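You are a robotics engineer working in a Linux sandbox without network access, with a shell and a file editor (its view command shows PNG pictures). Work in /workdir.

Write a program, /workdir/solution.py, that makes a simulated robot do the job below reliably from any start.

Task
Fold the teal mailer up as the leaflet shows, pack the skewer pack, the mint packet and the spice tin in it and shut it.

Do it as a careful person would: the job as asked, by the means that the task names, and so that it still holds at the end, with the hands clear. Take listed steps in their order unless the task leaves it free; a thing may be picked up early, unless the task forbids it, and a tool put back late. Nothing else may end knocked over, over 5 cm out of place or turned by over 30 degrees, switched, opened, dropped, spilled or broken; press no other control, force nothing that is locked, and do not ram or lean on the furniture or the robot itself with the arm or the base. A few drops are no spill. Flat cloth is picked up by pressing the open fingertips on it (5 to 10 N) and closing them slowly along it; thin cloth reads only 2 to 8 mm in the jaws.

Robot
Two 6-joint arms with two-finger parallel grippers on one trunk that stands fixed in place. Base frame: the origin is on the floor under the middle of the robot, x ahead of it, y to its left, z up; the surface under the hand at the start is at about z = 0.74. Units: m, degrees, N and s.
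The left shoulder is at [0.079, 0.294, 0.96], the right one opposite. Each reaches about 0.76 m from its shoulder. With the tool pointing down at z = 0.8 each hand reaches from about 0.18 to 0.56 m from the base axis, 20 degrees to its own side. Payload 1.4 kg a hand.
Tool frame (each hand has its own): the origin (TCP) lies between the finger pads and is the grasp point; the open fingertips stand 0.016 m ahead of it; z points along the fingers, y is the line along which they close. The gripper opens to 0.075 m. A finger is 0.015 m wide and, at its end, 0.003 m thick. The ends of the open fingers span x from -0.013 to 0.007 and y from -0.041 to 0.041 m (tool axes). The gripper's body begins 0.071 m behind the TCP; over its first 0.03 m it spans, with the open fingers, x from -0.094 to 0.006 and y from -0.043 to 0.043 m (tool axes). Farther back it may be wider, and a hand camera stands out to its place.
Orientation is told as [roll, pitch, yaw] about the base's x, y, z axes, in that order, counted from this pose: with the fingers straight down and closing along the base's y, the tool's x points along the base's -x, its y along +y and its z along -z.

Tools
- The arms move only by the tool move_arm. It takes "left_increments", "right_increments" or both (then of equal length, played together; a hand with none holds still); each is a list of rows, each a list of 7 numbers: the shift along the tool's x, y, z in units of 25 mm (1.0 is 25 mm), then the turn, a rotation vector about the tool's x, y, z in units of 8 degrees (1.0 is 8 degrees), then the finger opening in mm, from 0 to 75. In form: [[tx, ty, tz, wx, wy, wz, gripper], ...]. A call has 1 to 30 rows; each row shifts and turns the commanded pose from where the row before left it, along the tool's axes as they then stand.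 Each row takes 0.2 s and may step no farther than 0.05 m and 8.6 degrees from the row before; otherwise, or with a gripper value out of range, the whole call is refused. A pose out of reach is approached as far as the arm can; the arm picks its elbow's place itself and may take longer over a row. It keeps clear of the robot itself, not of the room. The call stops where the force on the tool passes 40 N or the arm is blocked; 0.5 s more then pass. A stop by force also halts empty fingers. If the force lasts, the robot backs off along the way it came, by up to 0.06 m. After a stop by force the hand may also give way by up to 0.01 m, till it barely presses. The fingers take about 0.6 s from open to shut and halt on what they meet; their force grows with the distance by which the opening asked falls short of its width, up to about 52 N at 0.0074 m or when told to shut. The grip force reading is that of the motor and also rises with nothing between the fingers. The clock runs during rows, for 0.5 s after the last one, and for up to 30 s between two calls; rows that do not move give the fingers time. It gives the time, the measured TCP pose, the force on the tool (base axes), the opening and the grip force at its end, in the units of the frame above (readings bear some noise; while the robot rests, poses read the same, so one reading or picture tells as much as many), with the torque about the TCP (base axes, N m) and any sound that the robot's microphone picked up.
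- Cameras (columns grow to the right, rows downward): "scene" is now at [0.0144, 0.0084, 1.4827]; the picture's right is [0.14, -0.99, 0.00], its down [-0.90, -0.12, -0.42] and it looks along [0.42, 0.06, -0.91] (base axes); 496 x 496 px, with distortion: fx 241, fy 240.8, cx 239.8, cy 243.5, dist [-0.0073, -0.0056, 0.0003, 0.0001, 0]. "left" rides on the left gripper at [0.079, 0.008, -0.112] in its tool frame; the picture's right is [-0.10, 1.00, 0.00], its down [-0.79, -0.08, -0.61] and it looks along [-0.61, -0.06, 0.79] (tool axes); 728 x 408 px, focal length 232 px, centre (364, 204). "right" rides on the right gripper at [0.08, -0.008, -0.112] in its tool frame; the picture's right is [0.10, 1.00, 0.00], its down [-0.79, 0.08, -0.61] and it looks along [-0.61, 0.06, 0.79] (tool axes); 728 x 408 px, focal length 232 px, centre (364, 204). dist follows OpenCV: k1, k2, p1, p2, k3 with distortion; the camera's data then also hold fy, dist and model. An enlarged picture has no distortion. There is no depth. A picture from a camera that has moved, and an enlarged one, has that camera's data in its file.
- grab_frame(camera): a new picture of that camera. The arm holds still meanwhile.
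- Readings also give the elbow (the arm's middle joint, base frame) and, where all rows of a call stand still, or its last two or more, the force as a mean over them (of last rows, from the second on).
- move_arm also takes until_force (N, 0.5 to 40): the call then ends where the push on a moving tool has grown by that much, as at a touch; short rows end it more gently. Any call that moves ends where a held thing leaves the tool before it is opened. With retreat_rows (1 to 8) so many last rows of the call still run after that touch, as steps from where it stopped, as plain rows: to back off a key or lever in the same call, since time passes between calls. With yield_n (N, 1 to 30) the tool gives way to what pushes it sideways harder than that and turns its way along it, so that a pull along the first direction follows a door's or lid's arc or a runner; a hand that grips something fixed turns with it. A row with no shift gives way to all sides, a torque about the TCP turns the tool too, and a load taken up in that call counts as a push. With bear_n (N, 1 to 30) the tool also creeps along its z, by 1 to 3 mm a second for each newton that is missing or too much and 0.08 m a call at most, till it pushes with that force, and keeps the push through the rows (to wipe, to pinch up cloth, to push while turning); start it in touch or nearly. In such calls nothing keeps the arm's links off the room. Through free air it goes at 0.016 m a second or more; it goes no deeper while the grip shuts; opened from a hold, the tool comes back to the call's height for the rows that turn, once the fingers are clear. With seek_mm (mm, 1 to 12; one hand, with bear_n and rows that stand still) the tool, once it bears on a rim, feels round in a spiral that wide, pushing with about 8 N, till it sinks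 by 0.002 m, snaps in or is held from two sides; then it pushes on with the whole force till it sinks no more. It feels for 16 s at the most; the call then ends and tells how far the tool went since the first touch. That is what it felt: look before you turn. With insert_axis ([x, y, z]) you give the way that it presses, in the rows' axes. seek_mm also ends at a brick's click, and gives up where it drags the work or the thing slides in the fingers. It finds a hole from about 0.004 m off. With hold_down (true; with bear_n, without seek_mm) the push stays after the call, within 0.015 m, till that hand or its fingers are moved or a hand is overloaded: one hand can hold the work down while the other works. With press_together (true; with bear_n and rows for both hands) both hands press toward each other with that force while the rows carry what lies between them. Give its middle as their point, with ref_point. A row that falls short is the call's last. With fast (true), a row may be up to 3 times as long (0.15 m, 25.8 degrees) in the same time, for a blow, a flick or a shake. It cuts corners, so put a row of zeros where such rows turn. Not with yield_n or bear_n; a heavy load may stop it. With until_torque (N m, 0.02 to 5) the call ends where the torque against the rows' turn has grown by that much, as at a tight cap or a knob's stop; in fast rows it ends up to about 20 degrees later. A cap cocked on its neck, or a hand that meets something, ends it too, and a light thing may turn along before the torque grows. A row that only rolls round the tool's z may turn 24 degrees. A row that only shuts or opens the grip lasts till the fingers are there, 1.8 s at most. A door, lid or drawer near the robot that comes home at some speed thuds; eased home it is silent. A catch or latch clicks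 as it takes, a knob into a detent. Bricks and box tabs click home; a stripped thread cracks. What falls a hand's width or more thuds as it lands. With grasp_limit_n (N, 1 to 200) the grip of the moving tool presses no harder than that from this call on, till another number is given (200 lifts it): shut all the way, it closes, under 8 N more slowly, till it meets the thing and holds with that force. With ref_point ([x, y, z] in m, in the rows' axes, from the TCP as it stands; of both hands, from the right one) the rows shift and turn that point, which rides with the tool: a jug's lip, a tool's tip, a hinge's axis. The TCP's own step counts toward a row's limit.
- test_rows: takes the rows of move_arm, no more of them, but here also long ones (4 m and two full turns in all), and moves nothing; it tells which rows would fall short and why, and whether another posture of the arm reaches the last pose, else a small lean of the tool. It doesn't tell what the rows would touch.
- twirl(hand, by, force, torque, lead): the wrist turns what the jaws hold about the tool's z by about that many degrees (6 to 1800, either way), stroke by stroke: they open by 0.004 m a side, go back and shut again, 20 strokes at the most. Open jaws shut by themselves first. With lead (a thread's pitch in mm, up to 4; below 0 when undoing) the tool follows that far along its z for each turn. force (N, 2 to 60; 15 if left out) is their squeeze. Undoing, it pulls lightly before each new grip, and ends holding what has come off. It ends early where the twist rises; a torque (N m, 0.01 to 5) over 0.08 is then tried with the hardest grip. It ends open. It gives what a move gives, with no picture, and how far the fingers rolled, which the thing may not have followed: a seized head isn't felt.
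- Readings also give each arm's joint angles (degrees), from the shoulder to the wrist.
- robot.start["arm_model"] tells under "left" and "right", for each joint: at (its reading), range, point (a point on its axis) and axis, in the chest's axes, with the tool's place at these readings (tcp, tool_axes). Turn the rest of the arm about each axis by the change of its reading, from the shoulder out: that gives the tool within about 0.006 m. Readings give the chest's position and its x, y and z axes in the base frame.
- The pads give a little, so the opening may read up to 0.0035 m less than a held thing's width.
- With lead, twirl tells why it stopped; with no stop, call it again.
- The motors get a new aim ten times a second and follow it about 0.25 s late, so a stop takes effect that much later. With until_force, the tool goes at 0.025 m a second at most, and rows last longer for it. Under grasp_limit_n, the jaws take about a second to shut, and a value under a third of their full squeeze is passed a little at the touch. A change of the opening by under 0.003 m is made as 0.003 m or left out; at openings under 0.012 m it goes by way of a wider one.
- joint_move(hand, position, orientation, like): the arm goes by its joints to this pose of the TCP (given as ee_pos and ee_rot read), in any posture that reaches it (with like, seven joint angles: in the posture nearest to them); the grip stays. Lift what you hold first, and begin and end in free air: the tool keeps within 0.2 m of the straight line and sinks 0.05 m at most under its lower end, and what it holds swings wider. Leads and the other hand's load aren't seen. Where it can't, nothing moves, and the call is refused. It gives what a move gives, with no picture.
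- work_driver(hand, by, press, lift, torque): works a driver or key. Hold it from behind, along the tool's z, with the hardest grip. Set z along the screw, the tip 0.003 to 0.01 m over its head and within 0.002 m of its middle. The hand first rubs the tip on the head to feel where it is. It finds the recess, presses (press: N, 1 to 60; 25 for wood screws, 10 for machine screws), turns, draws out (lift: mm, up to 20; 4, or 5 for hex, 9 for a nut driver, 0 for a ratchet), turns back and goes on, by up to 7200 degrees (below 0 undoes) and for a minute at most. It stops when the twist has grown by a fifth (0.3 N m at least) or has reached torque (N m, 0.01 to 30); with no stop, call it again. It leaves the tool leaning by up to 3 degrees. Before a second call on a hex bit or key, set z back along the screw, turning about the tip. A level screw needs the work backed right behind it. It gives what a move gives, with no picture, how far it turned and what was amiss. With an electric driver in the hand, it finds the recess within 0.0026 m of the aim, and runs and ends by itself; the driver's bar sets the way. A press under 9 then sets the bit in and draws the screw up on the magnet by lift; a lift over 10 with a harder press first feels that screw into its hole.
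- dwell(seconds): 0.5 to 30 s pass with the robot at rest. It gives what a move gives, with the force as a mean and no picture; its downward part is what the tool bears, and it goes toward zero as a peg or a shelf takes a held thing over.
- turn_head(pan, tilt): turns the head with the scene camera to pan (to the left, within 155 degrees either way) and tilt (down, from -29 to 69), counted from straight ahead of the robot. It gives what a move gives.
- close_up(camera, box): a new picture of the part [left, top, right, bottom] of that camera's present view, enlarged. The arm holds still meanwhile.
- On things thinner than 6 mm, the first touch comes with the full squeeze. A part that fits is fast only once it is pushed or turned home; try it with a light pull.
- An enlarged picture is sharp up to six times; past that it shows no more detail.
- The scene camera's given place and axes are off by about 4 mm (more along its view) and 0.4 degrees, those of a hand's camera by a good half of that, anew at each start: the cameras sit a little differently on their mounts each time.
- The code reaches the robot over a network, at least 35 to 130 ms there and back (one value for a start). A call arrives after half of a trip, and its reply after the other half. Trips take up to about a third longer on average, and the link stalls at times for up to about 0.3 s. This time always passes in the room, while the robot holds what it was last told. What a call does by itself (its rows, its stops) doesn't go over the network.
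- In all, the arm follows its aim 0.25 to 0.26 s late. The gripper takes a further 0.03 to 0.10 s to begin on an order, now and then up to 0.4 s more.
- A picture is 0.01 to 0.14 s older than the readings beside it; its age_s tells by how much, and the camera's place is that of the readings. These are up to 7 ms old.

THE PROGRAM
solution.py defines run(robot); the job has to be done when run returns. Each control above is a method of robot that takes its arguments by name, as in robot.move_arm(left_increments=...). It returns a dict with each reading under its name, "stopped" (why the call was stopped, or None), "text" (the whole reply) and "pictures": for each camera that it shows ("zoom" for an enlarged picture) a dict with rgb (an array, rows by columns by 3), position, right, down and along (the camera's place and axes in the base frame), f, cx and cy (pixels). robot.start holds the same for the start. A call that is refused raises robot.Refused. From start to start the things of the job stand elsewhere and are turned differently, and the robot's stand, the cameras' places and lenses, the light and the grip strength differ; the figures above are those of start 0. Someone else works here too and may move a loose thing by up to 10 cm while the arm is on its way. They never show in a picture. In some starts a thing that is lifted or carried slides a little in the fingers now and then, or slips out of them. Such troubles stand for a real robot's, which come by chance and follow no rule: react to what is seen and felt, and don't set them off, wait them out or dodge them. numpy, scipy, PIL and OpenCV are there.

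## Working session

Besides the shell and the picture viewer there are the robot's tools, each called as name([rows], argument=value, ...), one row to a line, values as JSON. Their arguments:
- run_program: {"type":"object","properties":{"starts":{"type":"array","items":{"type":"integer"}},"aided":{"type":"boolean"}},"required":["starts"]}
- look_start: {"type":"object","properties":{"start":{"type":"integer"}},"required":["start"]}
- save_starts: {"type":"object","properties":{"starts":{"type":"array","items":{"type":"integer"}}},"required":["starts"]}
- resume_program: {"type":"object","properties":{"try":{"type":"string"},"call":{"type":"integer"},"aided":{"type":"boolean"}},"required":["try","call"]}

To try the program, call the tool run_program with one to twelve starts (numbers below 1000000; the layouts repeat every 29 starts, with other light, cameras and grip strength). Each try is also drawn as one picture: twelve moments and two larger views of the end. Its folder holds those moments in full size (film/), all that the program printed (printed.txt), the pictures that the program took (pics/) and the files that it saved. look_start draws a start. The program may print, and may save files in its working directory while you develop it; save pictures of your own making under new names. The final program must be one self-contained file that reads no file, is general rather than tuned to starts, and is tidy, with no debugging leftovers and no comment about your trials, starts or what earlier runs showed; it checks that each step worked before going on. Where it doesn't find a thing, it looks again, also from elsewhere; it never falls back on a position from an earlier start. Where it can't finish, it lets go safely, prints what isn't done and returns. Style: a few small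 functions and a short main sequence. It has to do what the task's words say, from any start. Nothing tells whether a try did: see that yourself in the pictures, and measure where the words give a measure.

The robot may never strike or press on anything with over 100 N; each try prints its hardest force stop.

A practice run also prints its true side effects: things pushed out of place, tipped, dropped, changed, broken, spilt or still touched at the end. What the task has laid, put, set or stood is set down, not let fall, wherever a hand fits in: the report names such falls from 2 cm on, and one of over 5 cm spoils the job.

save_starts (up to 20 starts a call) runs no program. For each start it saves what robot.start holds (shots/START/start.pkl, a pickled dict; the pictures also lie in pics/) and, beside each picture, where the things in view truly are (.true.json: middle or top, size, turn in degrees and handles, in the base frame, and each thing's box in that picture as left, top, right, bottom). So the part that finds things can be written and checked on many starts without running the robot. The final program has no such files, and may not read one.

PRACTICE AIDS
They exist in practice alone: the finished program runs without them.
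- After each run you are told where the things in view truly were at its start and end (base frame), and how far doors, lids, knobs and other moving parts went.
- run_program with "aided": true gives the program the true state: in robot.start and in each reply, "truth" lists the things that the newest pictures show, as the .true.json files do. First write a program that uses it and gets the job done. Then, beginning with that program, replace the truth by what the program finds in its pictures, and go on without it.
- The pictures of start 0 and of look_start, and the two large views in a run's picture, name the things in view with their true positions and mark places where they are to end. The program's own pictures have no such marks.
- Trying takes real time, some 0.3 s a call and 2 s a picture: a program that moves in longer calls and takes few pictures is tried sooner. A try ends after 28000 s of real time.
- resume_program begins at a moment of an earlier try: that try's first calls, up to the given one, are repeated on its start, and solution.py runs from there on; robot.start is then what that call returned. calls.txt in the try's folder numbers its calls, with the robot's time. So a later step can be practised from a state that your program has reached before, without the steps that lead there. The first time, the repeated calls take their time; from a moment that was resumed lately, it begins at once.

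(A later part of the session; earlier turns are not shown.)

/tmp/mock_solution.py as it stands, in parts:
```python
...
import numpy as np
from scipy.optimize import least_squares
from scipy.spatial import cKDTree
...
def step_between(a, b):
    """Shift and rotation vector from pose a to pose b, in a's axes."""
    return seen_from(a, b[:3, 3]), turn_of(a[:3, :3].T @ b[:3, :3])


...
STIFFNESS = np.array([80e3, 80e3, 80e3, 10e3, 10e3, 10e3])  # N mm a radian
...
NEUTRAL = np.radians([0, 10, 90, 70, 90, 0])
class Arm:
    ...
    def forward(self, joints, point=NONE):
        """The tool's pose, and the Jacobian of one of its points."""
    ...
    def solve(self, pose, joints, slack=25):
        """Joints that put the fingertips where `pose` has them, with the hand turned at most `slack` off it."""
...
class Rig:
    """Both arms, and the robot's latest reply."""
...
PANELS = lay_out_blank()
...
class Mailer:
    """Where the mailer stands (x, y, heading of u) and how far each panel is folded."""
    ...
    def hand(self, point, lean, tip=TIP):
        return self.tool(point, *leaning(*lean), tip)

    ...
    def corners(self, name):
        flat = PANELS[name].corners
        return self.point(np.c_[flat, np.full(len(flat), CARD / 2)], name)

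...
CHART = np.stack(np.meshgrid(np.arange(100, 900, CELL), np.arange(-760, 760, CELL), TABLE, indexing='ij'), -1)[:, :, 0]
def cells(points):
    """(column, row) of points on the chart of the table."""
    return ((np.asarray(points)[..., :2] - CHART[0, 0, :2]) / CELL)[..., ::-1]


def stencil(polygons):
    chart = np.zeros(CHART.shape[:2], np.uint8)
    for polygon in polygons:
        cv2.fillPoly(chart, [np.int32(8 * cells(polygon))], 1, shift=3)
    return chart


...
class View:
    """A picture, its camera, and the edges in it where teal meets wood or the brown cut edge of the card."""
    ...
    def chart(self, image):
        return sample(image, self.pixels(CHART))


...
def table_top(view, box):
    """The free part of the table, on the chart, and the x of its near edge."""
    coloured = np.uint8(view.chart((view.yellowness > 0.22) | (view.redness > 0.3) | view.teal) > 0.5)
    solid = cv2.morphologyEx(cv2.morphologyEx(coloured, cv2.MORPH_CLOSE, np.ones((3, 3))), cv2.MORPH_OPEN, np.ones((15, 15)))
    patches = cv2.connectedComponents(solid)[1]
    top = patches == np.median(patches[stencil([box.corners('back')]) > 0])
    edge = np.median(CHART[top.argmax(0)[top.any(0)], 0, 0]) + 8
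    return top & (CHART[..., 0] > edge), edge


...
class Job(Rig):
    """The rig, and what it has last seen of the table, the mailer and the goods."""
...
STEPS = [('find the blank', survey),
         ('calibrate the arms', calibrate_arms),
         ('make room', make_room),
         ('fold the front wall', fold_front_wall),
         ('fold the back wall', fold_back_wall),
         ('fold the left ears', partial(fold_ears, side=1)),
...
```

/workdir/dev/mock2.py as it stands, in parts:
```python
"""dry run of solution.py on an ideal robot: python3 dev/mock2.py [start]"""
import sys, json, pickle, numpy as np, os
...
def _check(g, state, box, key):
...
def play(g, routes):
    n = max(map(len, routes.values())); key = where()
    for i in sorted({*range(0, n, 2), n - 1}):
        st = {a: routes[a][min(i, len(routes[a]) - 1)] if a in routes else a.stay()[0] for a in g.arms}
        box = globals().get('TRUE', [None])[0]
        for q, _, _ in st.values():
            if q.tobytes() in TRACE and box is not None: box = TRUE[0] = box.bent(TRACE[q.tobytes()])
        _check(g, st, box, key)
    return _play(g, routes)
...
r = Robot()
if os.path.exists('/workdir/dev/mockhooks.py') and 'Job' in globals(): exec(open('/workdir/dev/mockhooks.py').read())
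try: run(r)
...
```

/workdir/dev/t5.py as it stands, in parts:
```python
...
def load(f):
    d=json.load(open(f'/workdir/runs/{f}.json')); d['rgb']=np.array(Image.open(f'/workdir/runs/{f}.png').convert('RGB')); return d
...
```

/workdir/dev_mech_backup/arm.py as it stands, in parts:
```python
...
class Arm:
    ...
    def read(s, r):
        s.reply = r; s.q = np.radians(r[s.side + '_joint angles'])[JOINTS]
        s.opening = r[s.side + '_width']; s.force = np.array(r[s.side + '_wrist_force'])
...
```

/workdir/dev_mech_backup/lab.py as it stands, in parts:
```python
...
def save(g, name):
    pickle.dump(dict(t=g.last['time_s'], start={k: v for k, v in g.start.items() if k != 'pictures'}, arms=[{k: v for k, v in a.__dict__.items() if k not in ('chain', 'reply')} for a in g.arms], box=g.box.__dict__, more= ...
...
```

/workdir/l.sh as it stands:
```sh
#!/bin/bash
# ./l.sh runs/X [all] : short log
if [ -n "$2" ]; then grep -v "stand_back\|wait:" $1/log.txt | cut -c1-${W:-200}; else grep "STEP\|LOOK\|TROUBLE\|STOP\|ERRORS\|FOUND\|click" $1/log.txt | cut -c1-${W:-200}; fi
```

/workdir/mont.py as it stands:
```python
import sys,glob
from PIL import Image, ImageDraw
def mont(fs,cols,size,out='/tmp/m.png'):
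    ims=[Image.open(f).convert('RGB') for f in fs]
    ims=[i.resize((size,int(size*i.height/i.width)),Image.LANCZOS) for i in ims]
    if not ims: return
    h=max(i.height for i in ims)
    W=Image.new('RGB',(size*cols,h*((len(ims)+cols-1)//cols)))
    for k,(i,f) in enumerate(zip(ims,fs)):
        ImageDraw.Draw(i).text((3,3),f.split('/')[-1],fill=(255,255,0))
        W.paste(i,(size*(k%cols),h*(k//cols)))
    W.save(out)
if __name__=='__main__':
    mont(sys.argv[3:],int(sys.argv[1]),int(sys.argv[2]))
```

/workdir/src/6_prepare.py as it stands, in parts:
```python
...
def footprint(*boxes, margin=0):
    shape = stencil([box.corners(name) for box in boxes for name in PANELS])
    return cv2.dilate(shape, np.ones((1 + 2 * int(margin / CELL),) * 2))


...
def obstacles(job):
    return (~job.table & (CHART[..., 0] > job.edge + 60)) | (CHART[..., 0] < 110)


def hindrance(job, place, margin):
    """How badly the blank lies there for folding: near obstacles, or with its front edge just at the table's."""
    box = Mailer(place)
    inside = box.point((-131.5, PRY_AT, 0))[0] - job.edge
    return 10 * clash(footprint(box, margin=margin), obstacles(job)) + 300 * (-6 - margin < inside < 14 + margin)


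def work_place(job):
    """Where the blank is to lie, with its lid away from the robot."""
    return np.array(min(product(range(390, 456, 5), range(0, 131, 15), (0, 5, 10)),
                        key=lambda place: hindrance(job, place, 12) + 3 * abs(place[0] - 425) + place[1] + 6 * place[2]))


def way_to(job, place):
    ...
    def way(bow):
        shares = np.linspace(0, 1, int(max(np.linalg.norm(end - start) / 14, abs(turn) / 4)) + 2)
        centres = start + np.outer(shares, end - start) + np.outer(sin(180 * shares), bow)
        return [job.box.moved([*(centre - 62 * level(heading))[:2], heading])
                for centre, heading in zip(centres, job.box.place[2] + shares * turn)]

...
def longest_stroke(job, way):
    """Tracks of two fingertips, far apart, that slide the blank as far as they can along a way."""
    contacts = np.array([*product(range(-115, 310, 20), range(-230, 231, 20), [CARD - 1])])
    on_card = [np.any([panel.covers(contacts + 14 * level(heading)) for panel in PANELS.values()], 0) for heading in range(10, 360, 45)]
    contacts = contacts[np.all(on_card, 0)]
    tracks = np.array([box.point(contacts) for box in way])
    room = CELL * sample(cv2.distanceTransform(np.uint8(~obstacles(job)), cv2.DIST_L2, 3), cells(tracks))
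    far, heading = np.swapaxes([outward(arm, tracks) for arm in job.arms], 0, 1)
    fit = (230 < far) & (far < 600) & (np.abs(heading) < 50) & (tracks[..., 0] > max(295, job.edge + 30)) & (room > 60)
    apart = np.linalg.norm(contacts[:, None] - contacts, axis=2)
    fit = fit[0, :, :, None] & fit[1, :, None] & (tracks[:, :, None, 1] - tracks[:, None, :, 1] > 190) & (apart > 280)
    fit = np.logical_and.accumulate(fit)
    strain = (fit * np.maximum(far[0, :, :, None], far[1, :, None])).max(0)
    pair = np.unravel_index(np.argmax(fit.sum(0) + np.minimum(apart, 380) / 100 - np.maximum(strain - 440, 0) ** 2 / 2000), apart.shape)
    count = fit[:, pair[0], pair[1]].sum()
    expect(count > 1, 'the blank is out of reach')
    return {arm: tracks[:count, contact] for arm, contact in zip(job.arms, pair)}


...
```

```bash
cd /workdir && ./l.sh runs/068_start14; ./l.sh runs/068_start24
```

```text
0 STEP 0 find the blank
6 LOOK survey:806 [ 537.4  289.5 -126.7] d-7,0,-1  | 
6 STEP 1 calibrate the arms
6 LOOK calibrate_arms:821 [ 537.6  290.  -126.7] d-6,1,-1  | 
68 LOOK calibrate_arms:829 [ 537.5  290.  -126.7] d-6,1,-1  | 
ERRORS [ 0.4  0.1 -0.5  0.8  0.6  1.9] [-4.6  3.8 -1.7] [-1.1 -0.7  1.3 -0.4 -2.3  2.5] [-4.9 -1.5  1.1] edge 332.0
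68 STEP 2 make room
68 FOUND skewer pack [ 426.6 -200.5   95.8]
68 FOUND mint packet [657.  564.4  72.5]
68 FOUND spice tin [460.6 577.4 124.7]
94 FOUND skewer pack [ 493.7 -383.5   94.7]
110 FOUND spice tin [422.5 530.4 125.9]
110 LOOK make_room:966 [ 537.6  290.  -126.7] d-6,1,-1  | 
145 LOOK make_room:973 [510.2 243.5 -92.6] d-7,1,-1  | 
171 FOUND mint packet [489.9 430.8  72.2]
188 FOUND spice tin [415.3 553.3 127.2]
188 LOOK make_room:966 [510.1 243.5 -92.6] d-7,2,-1  | 
229 LOOK make_room:973 [445.7  90.1 -29.8] d-7,2,-1  | 
229 LOOK make_room:966 [445.7  90.1 -29.8] d-7,2,-1  | 
262 LOOK make_room:973 [427.7  36.5  -8.9] d-7,2,0  | 
262 LOOK make_room:966 [427.7  36.5  -8.9] d-7,2,0  | 
292 LOOK make_room:973 [425.   14.   -3.7] d-8,2,-1  | 
292 LOOK make_room:966 [425.   14.1  -3.7] d-8,2,-1  | 
292 STEP 3 fold the front wall
306 LOOK hold:988<fold_front_wall:1029 [425.2  14.1  -3.7] d-8,2,-1  | 
  318 raise_front_edge:1016<fold_front_wall:1031 L p105,-1,7 e-3,-1,2 w0 F4,1,2 R p-116,-69,5 e0,1,1 w31 F-1,0,1 |   STOP stopped in row 2 (left hand): the arm was blocked (hand on something outside);
TROUBLE the arm stopped: stopped in row 2 (left hand): the arm was blocked (hand on something outside); the commanded pose is now the measured one raise_front_edge:1016<fold_front_wall:1031
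0 STEP 0 find the blank
6 LOOK survey:806 [ 551.1 -101.4  154.4] d-2,1,0  | 
6 STEP 1 calibrate the arms
6 LOOK calibrate_arms:821 [ 550.8 -101.1  154.5] d-2,1,0  | 
65 LOOK calibrate_arms:829 [ 550.8 -101.2  154.5] d-2,1,0  | 
ERRORS [ 0.5 -0.4  0.4 -1.3  2.1  2.1] [-7.  -1.3 -0.1] [ 0.  -0.3  0.2  2.   0.  -0.3] [ 6.8  1.6 -4.3] edge 336.0
65 STEP 2 make room
65 FOUND skewer pack [ 493.1 -446.7    2.8]
65 FOUND mint packet [607.6 277.   81.7]
65 FOUND spice tin [459.  349.2  24.2]
86 FOUND skewer pack [ 467.4 -438.9    2.5]
108 FOUND mint packet [496.7 478.5  83.6]
128 FOUND spice tin [386.3 486.2  23.8]
128 LOOK make_room:966 [ 550.8 -101.2  154.5] d-2,1,0  | 
158 LOOK make_room:973 [517.  -79.1 120.3] d-2,0,0  | 
158 FOUND spice tin [383.3 492.6  24.9]
158 LOOK make_room:966 [517.  -79.  120.3] d-2,0,0  | 
194 LOOK make_room:973 [472.5   5.8  64.7] d-2,0,0  | 
194 LOOK make_room:966 [472.6   5.8  64.7] d-2,0,0  | 
227 LOOK make_room:973 [432.9  90.6  26.5] d-2,0,0  | 
227 LOOK make_room:966 [432.9  90.6  26.5] d-2,0,0  | 
259 LOOK make_room:973 [429.6 111.6  11.7] d-2,0,0  | 
259 LOOK make_room:966 [429.6 111.7  11.7] d-2,0,0  | 
259 STEP 3 fold the front wall
273 LOOK hold:988<fold_front_wall:1029 [429.6 111.8  11.7] d-2,0,0  | 
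309 LOOK expect_bent:762<raise_front_edge:1023 [431.5 112.1  11.9] d-3,0,0 base=14 back=13 | 
TROUBLE a pose is out of reach solve:205<follow:299
```

```bash
cd /workdir && cat > dev/tm.py <<'E'
import pickle,glob,sys
for f in sorted(glob.glob('/workdir/src/[1-7]*.py')): exec(open(f).read())
import json
from PIL import Image
out=[]
for d in sys.argv[1:]:
    ck=pickle.load(open(d+'/ck_2.pkl','rb')); job=Job.__new__(Job); job.__dict__.update(ck['job']); job.box=Mailer(*ck['box'])
    fs=[f for f in sorted(glob.glob(d+'/pics/*_zoom.png'))]; f=fs[0]; j=json.load(open(f[:-3]+'json'))
    if len(out)==0: print(j.keys())
    j['rgb']=np.array(Image.open(f).convert('RGB')); v=View(j); v.camera=v.camera@job.eye
    im=np.uint8(np.dstack([v.chart(j['rgb'][...,k]) for k in range(3)])); im[obstacles(job)]//=2
    p=work_place(job); print(d,p,hindrance(job,p,12))
    for name in PANELS: cv2.polylines(im,[np.int32(cells(Mailer(p).corners(name)))],True,(255,255,255))
    out.append(im[::-1,::-1])
out+= [out[0]*0]*(len(out)%2)
Image.fromarray(cv2.resize(np.vstack([np.hstack(out[i:i+2]) for i in range(0,len(out),2)]),None,fx=1.6,fy=1.6)).save('/tmp/m.png')
E
cat runs/068_start0/pics/005_zoom.json | head -c 700; ./l.sh runs/068_start0 all | sed -n '/86 slide/,/ 98 slide/p'
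```

```text
{"position": [0.0202, 0.0001, 1.4875], "right": [0.0017, -1.0, 0.0], "down": [-0.8738, -0.0014, -0.4862], "along": [0.4862, 0.0008, -0.8738], "f": 293.0, "cx": 248.9, "cy": 253.5, "age_s": 0.021}  86 slide:862<park:901 L p-140,243,127 e-1,-1,2 w0 F6,-2,1 |
  88 reach:246<press:269 L p-145,244,28 e-6,-1,-1 w0 F1,0,3 | mix=228 miy=242
  89 reach:256<press:269 L p-137,243,28 e3,-2,-1 w0 F6,-3,-3 | mix=208 miy=235
  90 reach:256<press:269 L p-137,245,30 e2,1,1 w0 F-1,-1,-5 |
  91 reach:256<press:269 L p-138,245,30 e2,1,1 w0 F6,0,-2 |
  91 reach:256<press:269 L p-138,244,30 e2,-1,1 w0 F1,2,3 |
  94 press:270<slide:864 L p-138,242,11 e1,-2,-4 w0 F1,0,4 |
  98 slide:869<park:901 L p16,464,8 e19,18,-7 w0 F-8,-4,2 |
```

View /workdir/runs/068_start6/film.png

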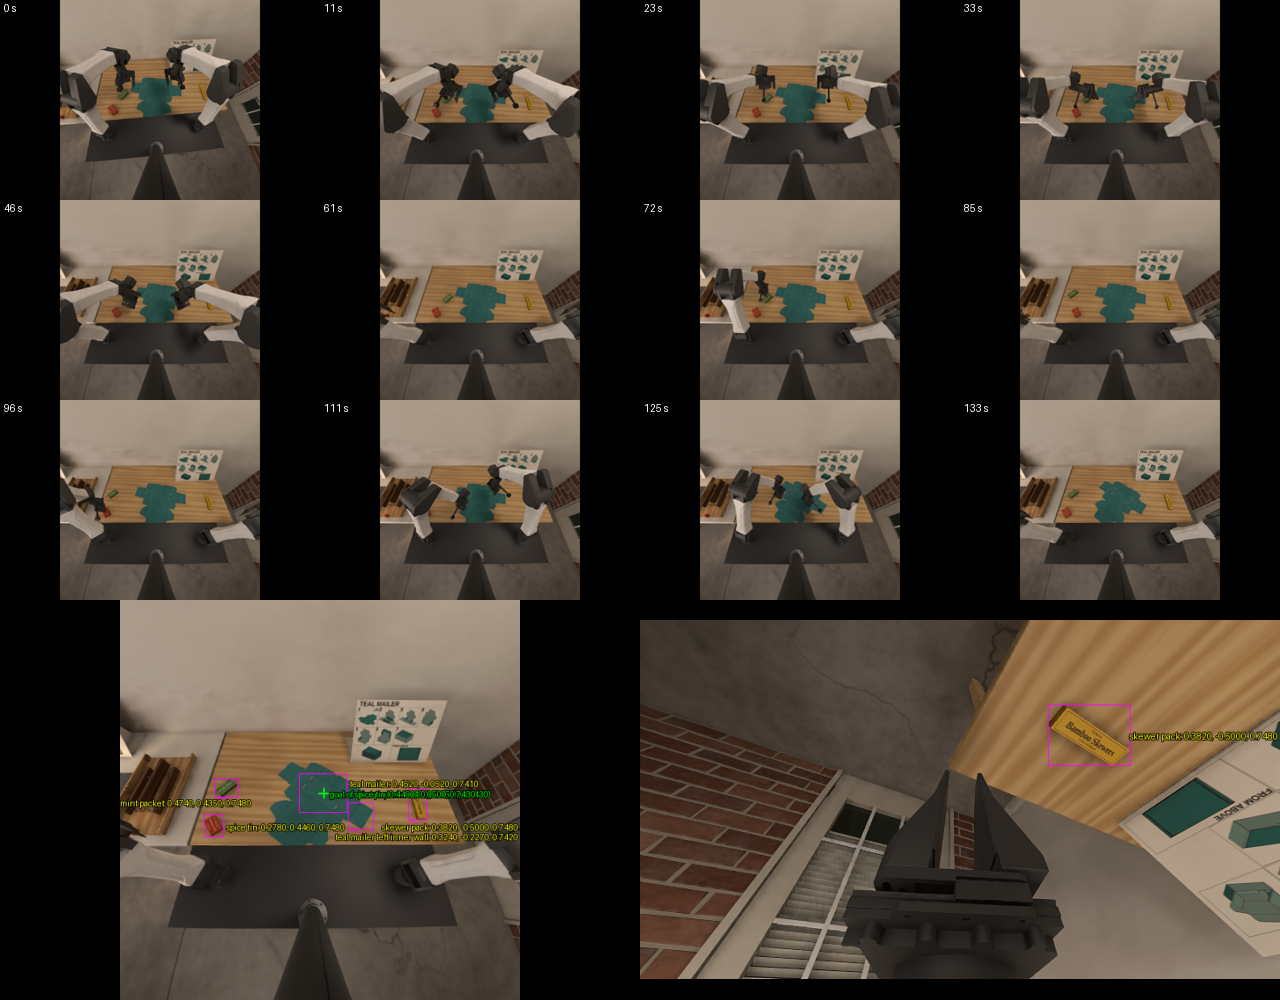

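```bash
cd /workdir && python3 mont.py 3 520 $(ls runs/068_start0/pics/*.png | tail -5) && python3 dev/tm.py runs/068_start{0,6,14,24} >/tmp/o.txt 2>&1; cp /tmp/m.png /tmp/m2.png; python3 mont.py 3 520 $(ls runs/068_start0/pics/*.png | tail -5); cat /tmp/o.txt
```

```text
dict_keys(['position', 'right', 'down', 'along', 'f', 'cx', 'cy', 'age_s'])
runs/068_start0 [425  75   0] 330
runs/068_start6 [390  45   0] 360
runs/068_start14 [425   0   0] 90
runs/068_start24 [425 120  10] 180
```

View /tmp/m.png

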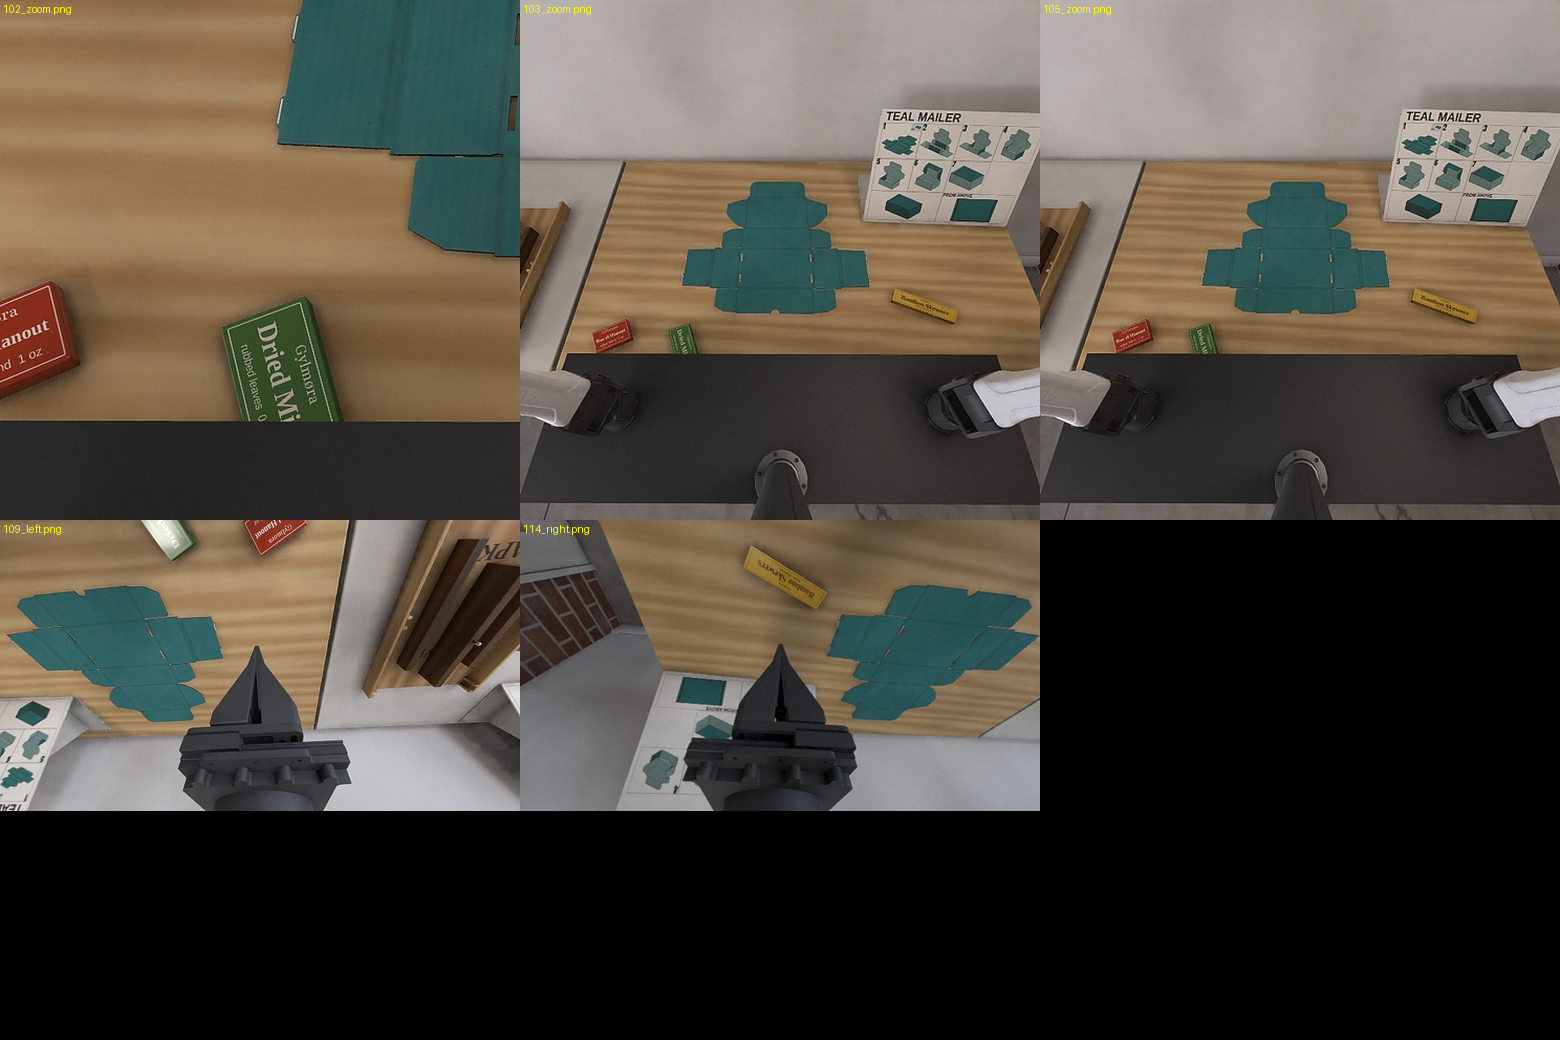

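View /tmp/m2.png

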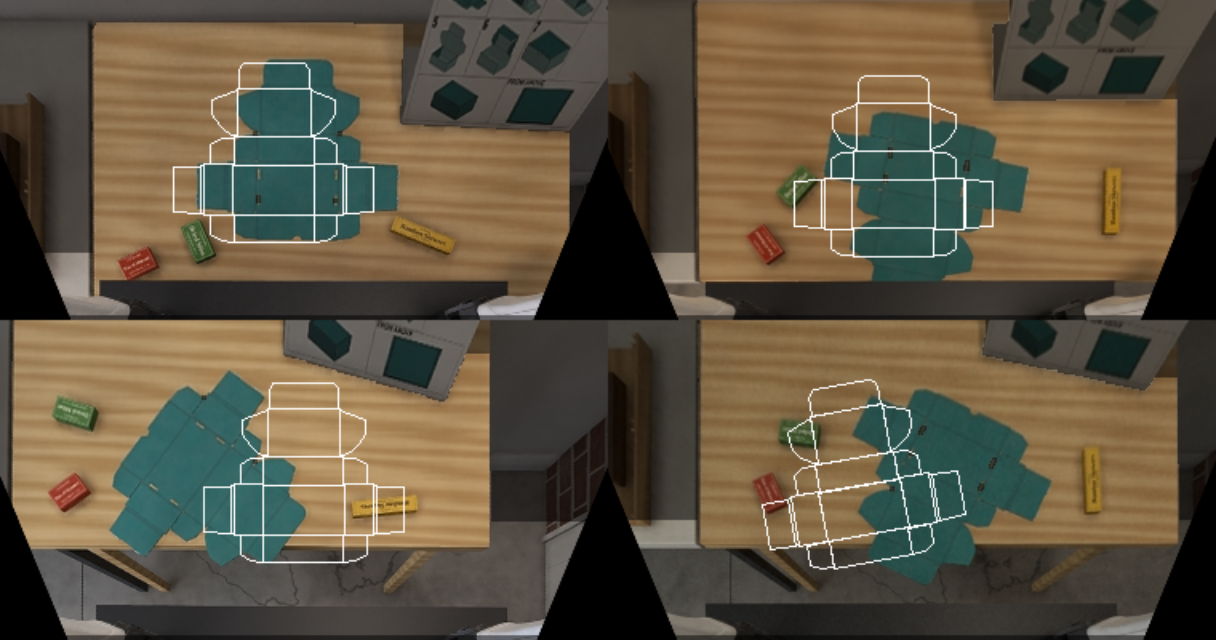

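```bash
cd /workdir && cat >> dev/tm.py <<'E'
for d in sys.argv[1:]:
    ck=pickle.load(open(d+'/ck_2.pkl','rb')); job=Job.__new__(Job); job.__dict__.update(ck['job']); c=(footprint(Mailer([425,0,0]),margin=12)&obstacles(job))>0
    print(CHART[c][::max(1,c.sum()//8),:2].tolist())
E
python3 dev/tm.py runs/068_start{0,6,14,24} | tail -4; ./l.sh runs/068_start14 all | grep -A14 "STEP 3" | grep -v reach: | cut -c1-150
```

```text
[[392.0, -84.0], [392.0, 116.0], [396.0, 112.0], [400.0, 108.0], [404.0, 116.0], [560.0, -92.0], [564.0, -96.0], [564.0, 124.0], [568.0, 120.0]]
[[444.0, 60.0], [452.0, 64.0], [460.0, 68.0], [476.0, -136.0], [484.0, -140.0], [492.0, -140.0], [504.0, 56.0], [516.0, 48.0], [524.0, 52.0]]
[[540.0, 116.0], [540.0, 120.0], [540.0, 124.0], [544.0, 116.0], [544.0, 120.0], [544.0, 124.0], [548.0, 116.0], [548.0, 120.0], [548.0, 124.0]]
[[472.0, -176.0], [476.0, -176.0], [480.0, -176.0], [484.0, -176.0], [560.0, 4.0], [612.0, -28.0], [620.0, -28.0], [628.0, -36.0]]
292 STEP 3 fold the front wall
  296 stand_by:770<fold_front_wall:1028 L p-44,214,134 e-4,-1,-6 w0 F-6,-2,1 R p-52,-217,130 e-12,-2,-10 w0 F-7,1,0 |
  298 hold:986<fold_front_wall:1029 L p115,-3,110 e7,-3,5 w0 F-10,3,0 |
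  306 press:270<hold:987 L p104,2,1 e-4,2,-4 w0 F-7,3,23 |
306 LOOK hold:988<fold_front_wall:1029 [425.2  14.1  -3.7] d-8,2,-1  | 
  310 raise_front_edge:1012<fold_front_wall:1031 R p-135,-70,60 e-3,0,-2 w30 F-4,-6,0 |
  315 press:270<raise_front_edge:1013 R p-125,-69,4 e1,1,0 w30 F-3,-1,8 |
  316 raise_front_edge:1015<fold_front_wall:1031 R p-119,-70,4 e-2,0,0 w30 F-7,-5,5 |
```

```bash
cd /workdir && cat > dev/t10.py <<'E'
import pickle,glob,sys
for f in sorted(glob.glob('/workdir/src/[1-7]*.py')): exec(open(f).read())
class R: start=pickle.load(open('/workdir/shots/0/start.pkl','rb'))
g=Rig(R); np.set_printoptions(precision=1,suppress=True)
for place in ([425,14,-3.7],[429,112,12],[424,16,0]):
  box=Mailer(place)
  for arm,pt,lean,F in ((g.left,(108,0,5),(-80,44,-40),(0,0,-18)),(g.left,(108,0,5),(-80,44,-40),(-4,0,-18)),(g.left,(108,0,5),(-80,44,-40),(-4,0,-15)),(g.right,(8,-18,5),(63,22,-30),(0,0,-16))):
    q=arm.solve(box.hand(pt,lean),NEUTRAL); give=arm.forward(q)[1][:3].T@box.way(F)/STIFFNESS
    sh,tu=step_between(arm.forward(q)[0],arm.forward(q+give)[0]); print(F,np.degrees(q),np.degrees(give),np.linalg.norm(sh).round(),np.degrees(np.linalg.norm(tu)).round(1))
E
python3 dev/t10.py; grep -l "was blocked" runs/*/log.txt runs/*/printed.txt 2>/dev/null | head; grep -h "was blocked" runs/*/log.txt | cut -c1-260 | head -8
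```

```text
(0, 0, -18) [ 21.   66.5  60.2  29.4  51.9 -14.3] [ 0.   6.7  3.6  4.8  8.9 -2. ] 111.0 16.7
(-4, 0, -18) [ 21.   66.5  60.2  29.4  51.9 -14.3] [ 0.7  7.3  4.4  9.4  7.1 -1.3] 130.0 21.6
(-4, 0, -15) [ 21.   66.5  60.2  29.4  51.9 -14.3] [ 0.7  6.2  3.8  8.6  5.6 -1. ] 113.0 18.9
(0, 0, -16) [ 39.6  45.   95.1  19.1  82.7 -48.3] [ 0.   5.1  3.   5.4 -1.   0.8] 83.0 13.7
(0, 0, -18) [  7.4  53.5  86.9  14.2  52.8 -11.9] [ 0.   6.   3.3  5.4  8.7 -2. ] 100.0 16.2
(-4, 0, -18) [  7.4  53.5  86.9  14.2  52.8 -11.9] [ 0.7  6.6  4.3  9.9  6.8 -1.3] 121.0 21.1
(-4, 0, -15) [  7.4  53.5  86.9  14.2  52.8 -11.9] [ 0.7  5.6  3.7  9.   5.3 -1. ] 105.0 18.5
(0, 0, -16) [ 46.5  60.5  64.6  35.3  79.7 -56.7] [ 0.   6.   3.4  5.4 -0.6  0.8] 98.0 14.9
(0, 0, -18) [ 20.3  63.3  67.   23.7  53.2 -10.9] [ 0.   6.6  3.6  5.6  8.6 -2. ] 112.0 17.1
(-4, 0, -18) [ 20.3  63.3  67.   23.7  53.2 -10.9] [ 0.8  7.2  4.5 10.1  6.6 -1.3] 132.0 22.0
(-4, 0, -15) [ 20.3  63.3  67.   23.7  53.2 -10.9] [ 0.8  6.1  3.9  9.2  5.2 -1. ] 114.0 19.3
(0, 0, -16) [ 39.5  45.3  94.5  19.9  81.4 -51.9] [ 0.   5.2  3.   5.4 -0.8  0.8] 84.0 13.8
runs/023_start0/log.txt
runs/025_start0/log.txt
runs/030_start0/log.txt
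runs/068_start14/log.txt
runs/068_start14/printed.txt
STOP stopped in row 3 (left hand): the arm was blocked (hand on something o ['row 2 (row 2: the arm would meet the other arm; short by 0.017 m and 3.0 degrees)']
STOP stopped in row 1 (left hand): the arm was blocked (hand on something o []
STOP stopped in row 1 (left hand): the arm was blocked (hand on something o []
stopped in row 1 (left hand): the arm was blocked (hand on something outside); the commanded pose is now the measured one
STOP stopped in row 2 (left hand): the arm was blocked (hand on something o []
STOP stopped in row 3 (left hand): the arm was blocked (hand on something o []
stopped in row 3 (left hand): the arm was blocked (hand on something outside); the commanded pose is now the measured one
  318 raise_front_edge:1016<fold_front_wall:1031 L p105,-1,7 e-3,-1,2 w0 F4,1,2 R p-116,-69,5 e0,1,1 w31 F-1,0,1 |   STOP stopped in row 2 (left hand): the arm was blocked (hand on something outside); the commanded pose is now the measured one
```

```bash
cd /workdir && grep -n "def tent" -A26 dev/fold.py | cut -c1-220
```

```text
54:def tent(g, box):
55-    L, R = g.left, g.right; V = -70; lean = (0, 8, -90); pad = pad_of(box, lean, (1, 0, 0), 30)
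56-    g.go(R, box.hand((-140, -100, 120), lean), step=0.04, turn=8, width=30)
57-    hold(g, L, box, (108, 0), (-80, 44, -40), 18); true_box(g, box)
58-    g.reach(R, box.hand((-143, V, 40), lean, pad), box.hand((-140, V, 14), lean, pad)); g.go(R, box.hand((-140, V, 2), lean, pad), step=0.004); g.go(R, R.goal(), push=-3 * UP); say(g, 'down', R, box, pad)
59-    h = box.local(at(R, pad))[2]; down = L.push
60-    def edge(a, tilt, deep, inward, up):
61-        r = np.radians(a); c, s = np.cos(r), np.sin(r)
62-        return box.hand((61.5 - 193 * c, V, h + 193 * s), (0, tilt, -90), pad - [0, 0, deep / 1000]), box.way([inward * c + up * s, inward / 8, up * c - inward * s]), {}
63-    g.go(R, edge(0, 8, 0, 0, 0)[0], push=box.way([2, 0, -2]), step=0.003)
64-    g.play({R: brace(R, edge(0, 8, 0, 9, -2)[1]), L: brace(L, down - box.way([4, 0, 0]))}); say(g, 'in', R, box, pad)
65-    follow(g, R, [(0, 8, 0, 9, -1), (1.5, 8, 0, 9, 1.5), (4, 10, 0, 9, 2), (15, 22, 1, 9, 2), (30, 30, 4, 8, 2), (48, 30, 8, 6, 2)], edge, [1, 2, 2, 9, 1.2], 30, chunk=10, gain=0, tip=pad)
66-    g.take(g.robot.dwell(seconds=6)); say(g, 'top', R, box, pad)
67-    g.play({L: brace(L, down)})
68-    follow(g, R, [(48, 30, 8, 3, 0), (14, 20, 8, 0, 0)], edge, [4, 4, 2, 9, 1.2], 30, chunk=30, gain=0, tip=pad)
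69-    g.go(R, shifted(R.goal(), box.way([-0.02, 0, 0.0])), shifted(R.goal(), box.way([-0.02, -0.02, 0.03]))); box.angle.update(back=12); true_box(g, box); say(g, 'V'); save(g, 'V')
70-def front_wall3(g, box):
71-    L, R = g.left, g.right; V = -50; rise = np.radians(box.angle['back'])
72-    def grip(wall, down=5): return pinch_pose(box, 'front', {'front': wall}, (-107, V), 47, -1), -down * UP, {'front': wall}
73-    T = grip(62)[0]; low = np.array([0, -0.0375 * np.sign(T[2, 1]), TIP[2]]); edge = 61.5 - 193 * np.cos(rise)
74-    under = lambda ahead, h: tool(box.point((edge + ahead, V, h)), T[:3, 2], T[:3, 0], low)
75-    g.go(R, under(-12, 70), width=75, step=0.04, turn=8); g.reach(R, under(-6, 22), step=0.015); g.go(R, under(0, 11), step=0.003); say(g, 'before', R, box, low)
76-    g.go(R, under(16, 11), step=0.004); say(g, 'under', R, box, low); zoom(g)
77-    track = g.track(R, [T], step=0.005)
78-    g.play({R: [(q, w, p) for (q, _, p), w in zip(track, np.linspace(75, 0, len(track) + 1)[1:])] + [(track[-1][0], 0, -3 * UP)] * 3}); say(g, 'pinch', R, box); zoom(g)
79-    check(R.opening > 0.001, 'no pinch')
80-    g.play({L: brace(L, [0, 0, 0])}); g.go(L, shifted(L.goal(), [0.0, 0.03, 0.06]), shifted(L.goal(), [-0.03, 0.2, 0.12]), step=0.04); say(g, 'holder off', R, box)
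```

```bash
cd /workdir && ./l.sh runs/068_start24 all | grep -A40 "STEP 3" | grep -v reach: | cut -c1-170 | head -30; ./l.sh runs/068_start24 all | grep "slide:869<make\|LOOK make_room:973" | cut -c1-170
```

```text
259 STEP 3 fold the front wall
  264 stand_by:770<fold_front_wall:1028 L p-41,218,138 e-1,3,-2 w0 F0,1,3 R p-43,-215,141 e-3,0,1 w0 F-7,0,0 |
  266 hold:986<fold_front_wall:1029 L p112,-3,108 e4,-3,3 w0 F-10,0,0 |
  273 press:270<hold:987 L p109,2,3 e1,2,-2 w0 F-3,0,21 |
273 LOOK hold:988<fold_front_wall:1029 [429.6 111.8  11.7] d-2,0,0  | 
  277 raise_front_edge:1012<fold_front_wall:1031 R p-134,-67,63 e-2,3,1 w30 F-6,-8,0 |
  281 press:270<raise_front_edge:1013 R p-127,-71,0 e-1,-1,-4 w30 F-1,-1,4 |
  283 raise_front_edge:1015<fold_front_wall:1031 R p-115,-67,1 e2,3,0 w30 F-9,-8,3 |
  284 raise_front_edge:1016<fold_front_wall:1031 L p103,2,0 e-5,2,-5 w0 F1,1,22 R p-112,-68,1 e5,2,1 w31 F-12,-8,3 |
  287 follow:303<raise_front_edge:1017 R p-109,-68,33 e6,2,5 w31 F-1,7,-2 | front=3 back=7 base=7
  289 follow:303<raise_front_edge:1017 R p-104,-68,63 e5,2,4 w31 F-3,5,-2 | front=7 back=14 x=434 base=14
  292 follow:303<raise_front_edge:1017 R p-92,-67,92 e5,3,4 w31 F-5,-1,-2 | back=23 x=437 base=24
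  294 follow:303<raise_front_edge:1017 R p-71,-67,120 e9,3,6 w30 F-6,-4,-2 | back=35 x=444 y=114 base=35
  297 follow:303<raise_front_edge:1017 R p-50,-64,134 e8,6,-2 w30 F-9,-8,-1 | back=43 x=449 base=44
  298 follow:303<raise_front_edge:1017 R p-43,-64,138 e8,6,-4 w30 F-8,-10,-2 | back=46 x=451 base=46
  306 raise_front_edge:1020<fold_front_wall:1031 L p108,2,3 e0,2,-2 w0 F0,0,21 |
  308 follow:303<raise_front_edge:1021 R p-108,-71,41 e1,-1,-1 w30 F2,0,3 | front=1 back=15 x=435 y=112 base=15
  309 raise_front_edge:1022<fold_front_wall:1031 R p-125,-89,82 e3,1,9 w30 F2,6,-1 |
309 LOOK expect_bent:762<raise_front_edge:1023 [431.5 112.1  11.9] d-3,0,0 base=14 back=13 | 
  312 fold_front_wall:1043 R p-106,-59,88 e-1,-9,-10 w75 F0,1,3 |
  319 fold_front_wall:1045 R p-79,-47,37 e-2,3,-1 w75 F-7,-3,3 |
  320 fold_front_wall:1047 R p-66,-42,61 e17,8,20 w4 F6,3,-3 | front=34 back=21 lO=2 rO=2 x=437 base=21
  322 pinch:281<fold_front_wall:1048 R p-67,-42,61 e16,8,19 w4 F6,5,0 |
  323 ease:274<fold_front_wall:1049 L p108,-1,7 e2,-1,2 w0 F0,0,3 |
  326 fold_front_wall:1050 L p79,203,117 e3,3,-8 w0 F0,0,-5 |
TROUBLE a pose is out of reach solve:205<follow:299
  326 relax:360<retreat:1349 | x=435
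  327 relax:360<retreat:1349 |
  329 grip:286<retreat:1351 L p78,203,117 e1,0,0 w20 F-1,-1,0 |
  149 slide:869<make_room:971 L p159,-215,3 e-3,1,1 w0 F-14,1,8 R p141,139,1 e6,2,-1 w0 F6,0,4 | x=519 y=-79 yaw=120
158 LOOK make_room:973 [517.  -79.1 120.3] d-2,0,0  | 
  184 slide:869<make_room:971 L p209,-216,5 e-7,-2,3 w0 F-16,2,8 R p161,71,2 e2,-1,0 w0 F-2,-7,5 | x=478 y=6 yaw=65
194 LOOK make_room:973 [472.5   5.8  64.7] d-2,0,0  | 
  218 slide:869<make_room:971 L p250,75,2 e0,-6,0 w0 F-14,-2,7 R p-32,102,3 e2,1,1 w0 F-3,-7,4 | x=436 y=90 yaw=27
227 LOOK make_room:973 [432.9  90.6  26.5] d-2,0,0  | 
  250 slide:869<make_room:971 L p84,203,2 e0,-2,0 w0 F-11,-3,9 R p-90,-138,2 e-8,4,0 w0 F10,3,4 | x=432 y=112 yaw=12
259 LOOK make_room:973 [429.6 111.6  11.7] d-2,0,0  | 
```

```bash
cd /workdir && python3 - <<'E'
s=open('src/4_vision.py').read()
s=s.replace("""    top = patches == np.median(patches[stencil([box.corners('back')]) > 0])
""","""    top = binary_fill_holes(patches == np.median(patches[stencil([box.corners('back')]) > 0]))
""")
open('src/4_vision.py','w').write(s)
s=open('src/1_geometry.py').read()
s=s.replace("from scipy.optimize","from scipy.ndimage import binary_fill_holes\nfrom scipy.optimize")
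open('src/1_geometry.py','w').write(s)
s=open('src/7_fold.py').read()
s=s.replace("(108, 0), (-80, 44, -40), 18)","(108, 0), (-80, 44, -40), 16)").replace("down - box.way([4, 0, 0])","down - box.way([2.5, 0, 0])")
open('src/7_fold.py','w').write(s)
s=open('src/6_prepare.py').read()
s=s.replace("/ 14, abs(turn) / 4))","/ 10, abs(turn) / 3))").replace("np.maximum(strain - 440, 0) ** 2 / 2000","np.maximum(strain - 440, 0) ** 2 / 1500")
open('src/6_prepare.py','w').write(s)
s=open('dev/mock2.py').read()
s=s.replace("        _check(g, st, box, key)","        os.environ.get('FAST') or _check(g, st, box, key)")
open('dev/mock2.py','w').write(s)
s=open('dev/mockhooks.py').read()
s+="""
if os.environ.get('STEPS'): STEPS[3:]=[STEPS[i] for i in eval(os.environ['STEPS'])]
"""
open('dev/mockhooks.py','w').write(s)
E
cat src/*.py > /tmp/mock_solution.py
for x in 390 425 455; do for y in -15 40 80 120; do for h in -4 4 12; do echo "$x,$y,$h"; done; done; done | xargs -P2 -I{} sh -c 'echo {} $(FAST=1 PLACE="[{}]" STEPS="[3,4]" OMP_NUM_THREADS=1 python3 dev/mock2.py 0 2>&1 | grep "UNREACH\|leaned" | sed "s/\[.*//" | cut -c1-60)' | sort
```

```text
390,-15,-4
390,-15,12 fold_front_wall leaned 15 right fold_back_wall leaned 9 right fold_back_wall leaned 13 left
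390,-15,4 fold_front_wall leaned 8 right fold_back_wall leaned 4 right fold_back_wall leaned 6 left
390,120,-4 fold_back_wall leaned 25 left
390,120,12 fold_front_wall leaned 13 right fold_back_wall leaned 9 left
390,120,4 fold_front_wall leaned 6 right fold_back_wall leaned 17 left
390,40,-4 fold_back_wall leaned 7 left
390,40,12 fold_front_wall leaned 13 right fold_back_wall leaned 7 left
390,40,4 fold_front_wall leaned 6 right
390,80,-4 fold_back_wall leaned 16 left
390,80,12 fold_front_wall leaned 13 right
390,80,4 fold_front_wall leaned 5 right fold_back_wall leaned 7 left
425,-15,-4 fold_front_wall leaned 5 right
425,-15,12 fold_front_wall leaned 19 right fold_back_wall leaned 9 right fold_back_wall leaned 10 left
425,-15,4 fold_front_wall leaned 12 right fold_back_wall leaned 4 right fold_back_wall leaned 4 left
425,120,-4 UNREACHABLE fold_front_wall:1052<carry_out:40 right
425,120,12 UNREACHABLE fold_front_wall:1052<carry_out:40 right fold_front_wall leaned 7 right
425,120,4 UNREACHABLE fold_front_wall:1052<carry_out:40 right
425,40,-4 fold_front_wall leaned 3 right fold_back_wall leaned 6 left
425,40,12 fold_front_wall leaned 18 right fold_back_wall leaned 5 left
425,40,4 fold_front_wall leaned 11 right
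425,80,-4 fold_back_wall leaned 14 left
425,80,12 fold_front_wall leaned 18 right
425,80,4 fold_front_wall leaned 10 right fold_back_wall leaned 5 left
455,-15,-4 UNREACHABLE hold:987<fold_front_wall:1030 left
455,-15,12 fold_front_wall leaned 23 right fold_back_wall leaned 9 right fold_back_wall leaned 8 left
455,-15,4 fold_front_wall leaned 16 right fold_back_wall leaned 3 right
455,120,-4 UNREACHABLE fold_front_wall:1052<carry_out:40 right fold_front_wall leaned 3 left
455,120,12 UNREACHABLE fold_front_wall:1052<carry_out:40 right
455,120,4 UNREACHABLE fold_front_wall:1052<carry_out:40 right
455,40,-4 UNREACHABLE fold_back_wall:1062<carry_out:40 left fold_front_wall leaned 7 right
455,40,12 fold_front_wall leaned 23 right fold_back_wall leaned 4 left
455,40,4 fold_front_wall leaned 15 right
455,80,-4 UNREACHABLE fold_front_wall:1052<carry_out:40 right
455,80,12 UNREACHABLE fold_front_wall:1052<carry_out:40 right fold_front_wall leaned 14 right
455,80,4 UNREACHABLE fold_front_wall:1052<carry_out:40 right
```

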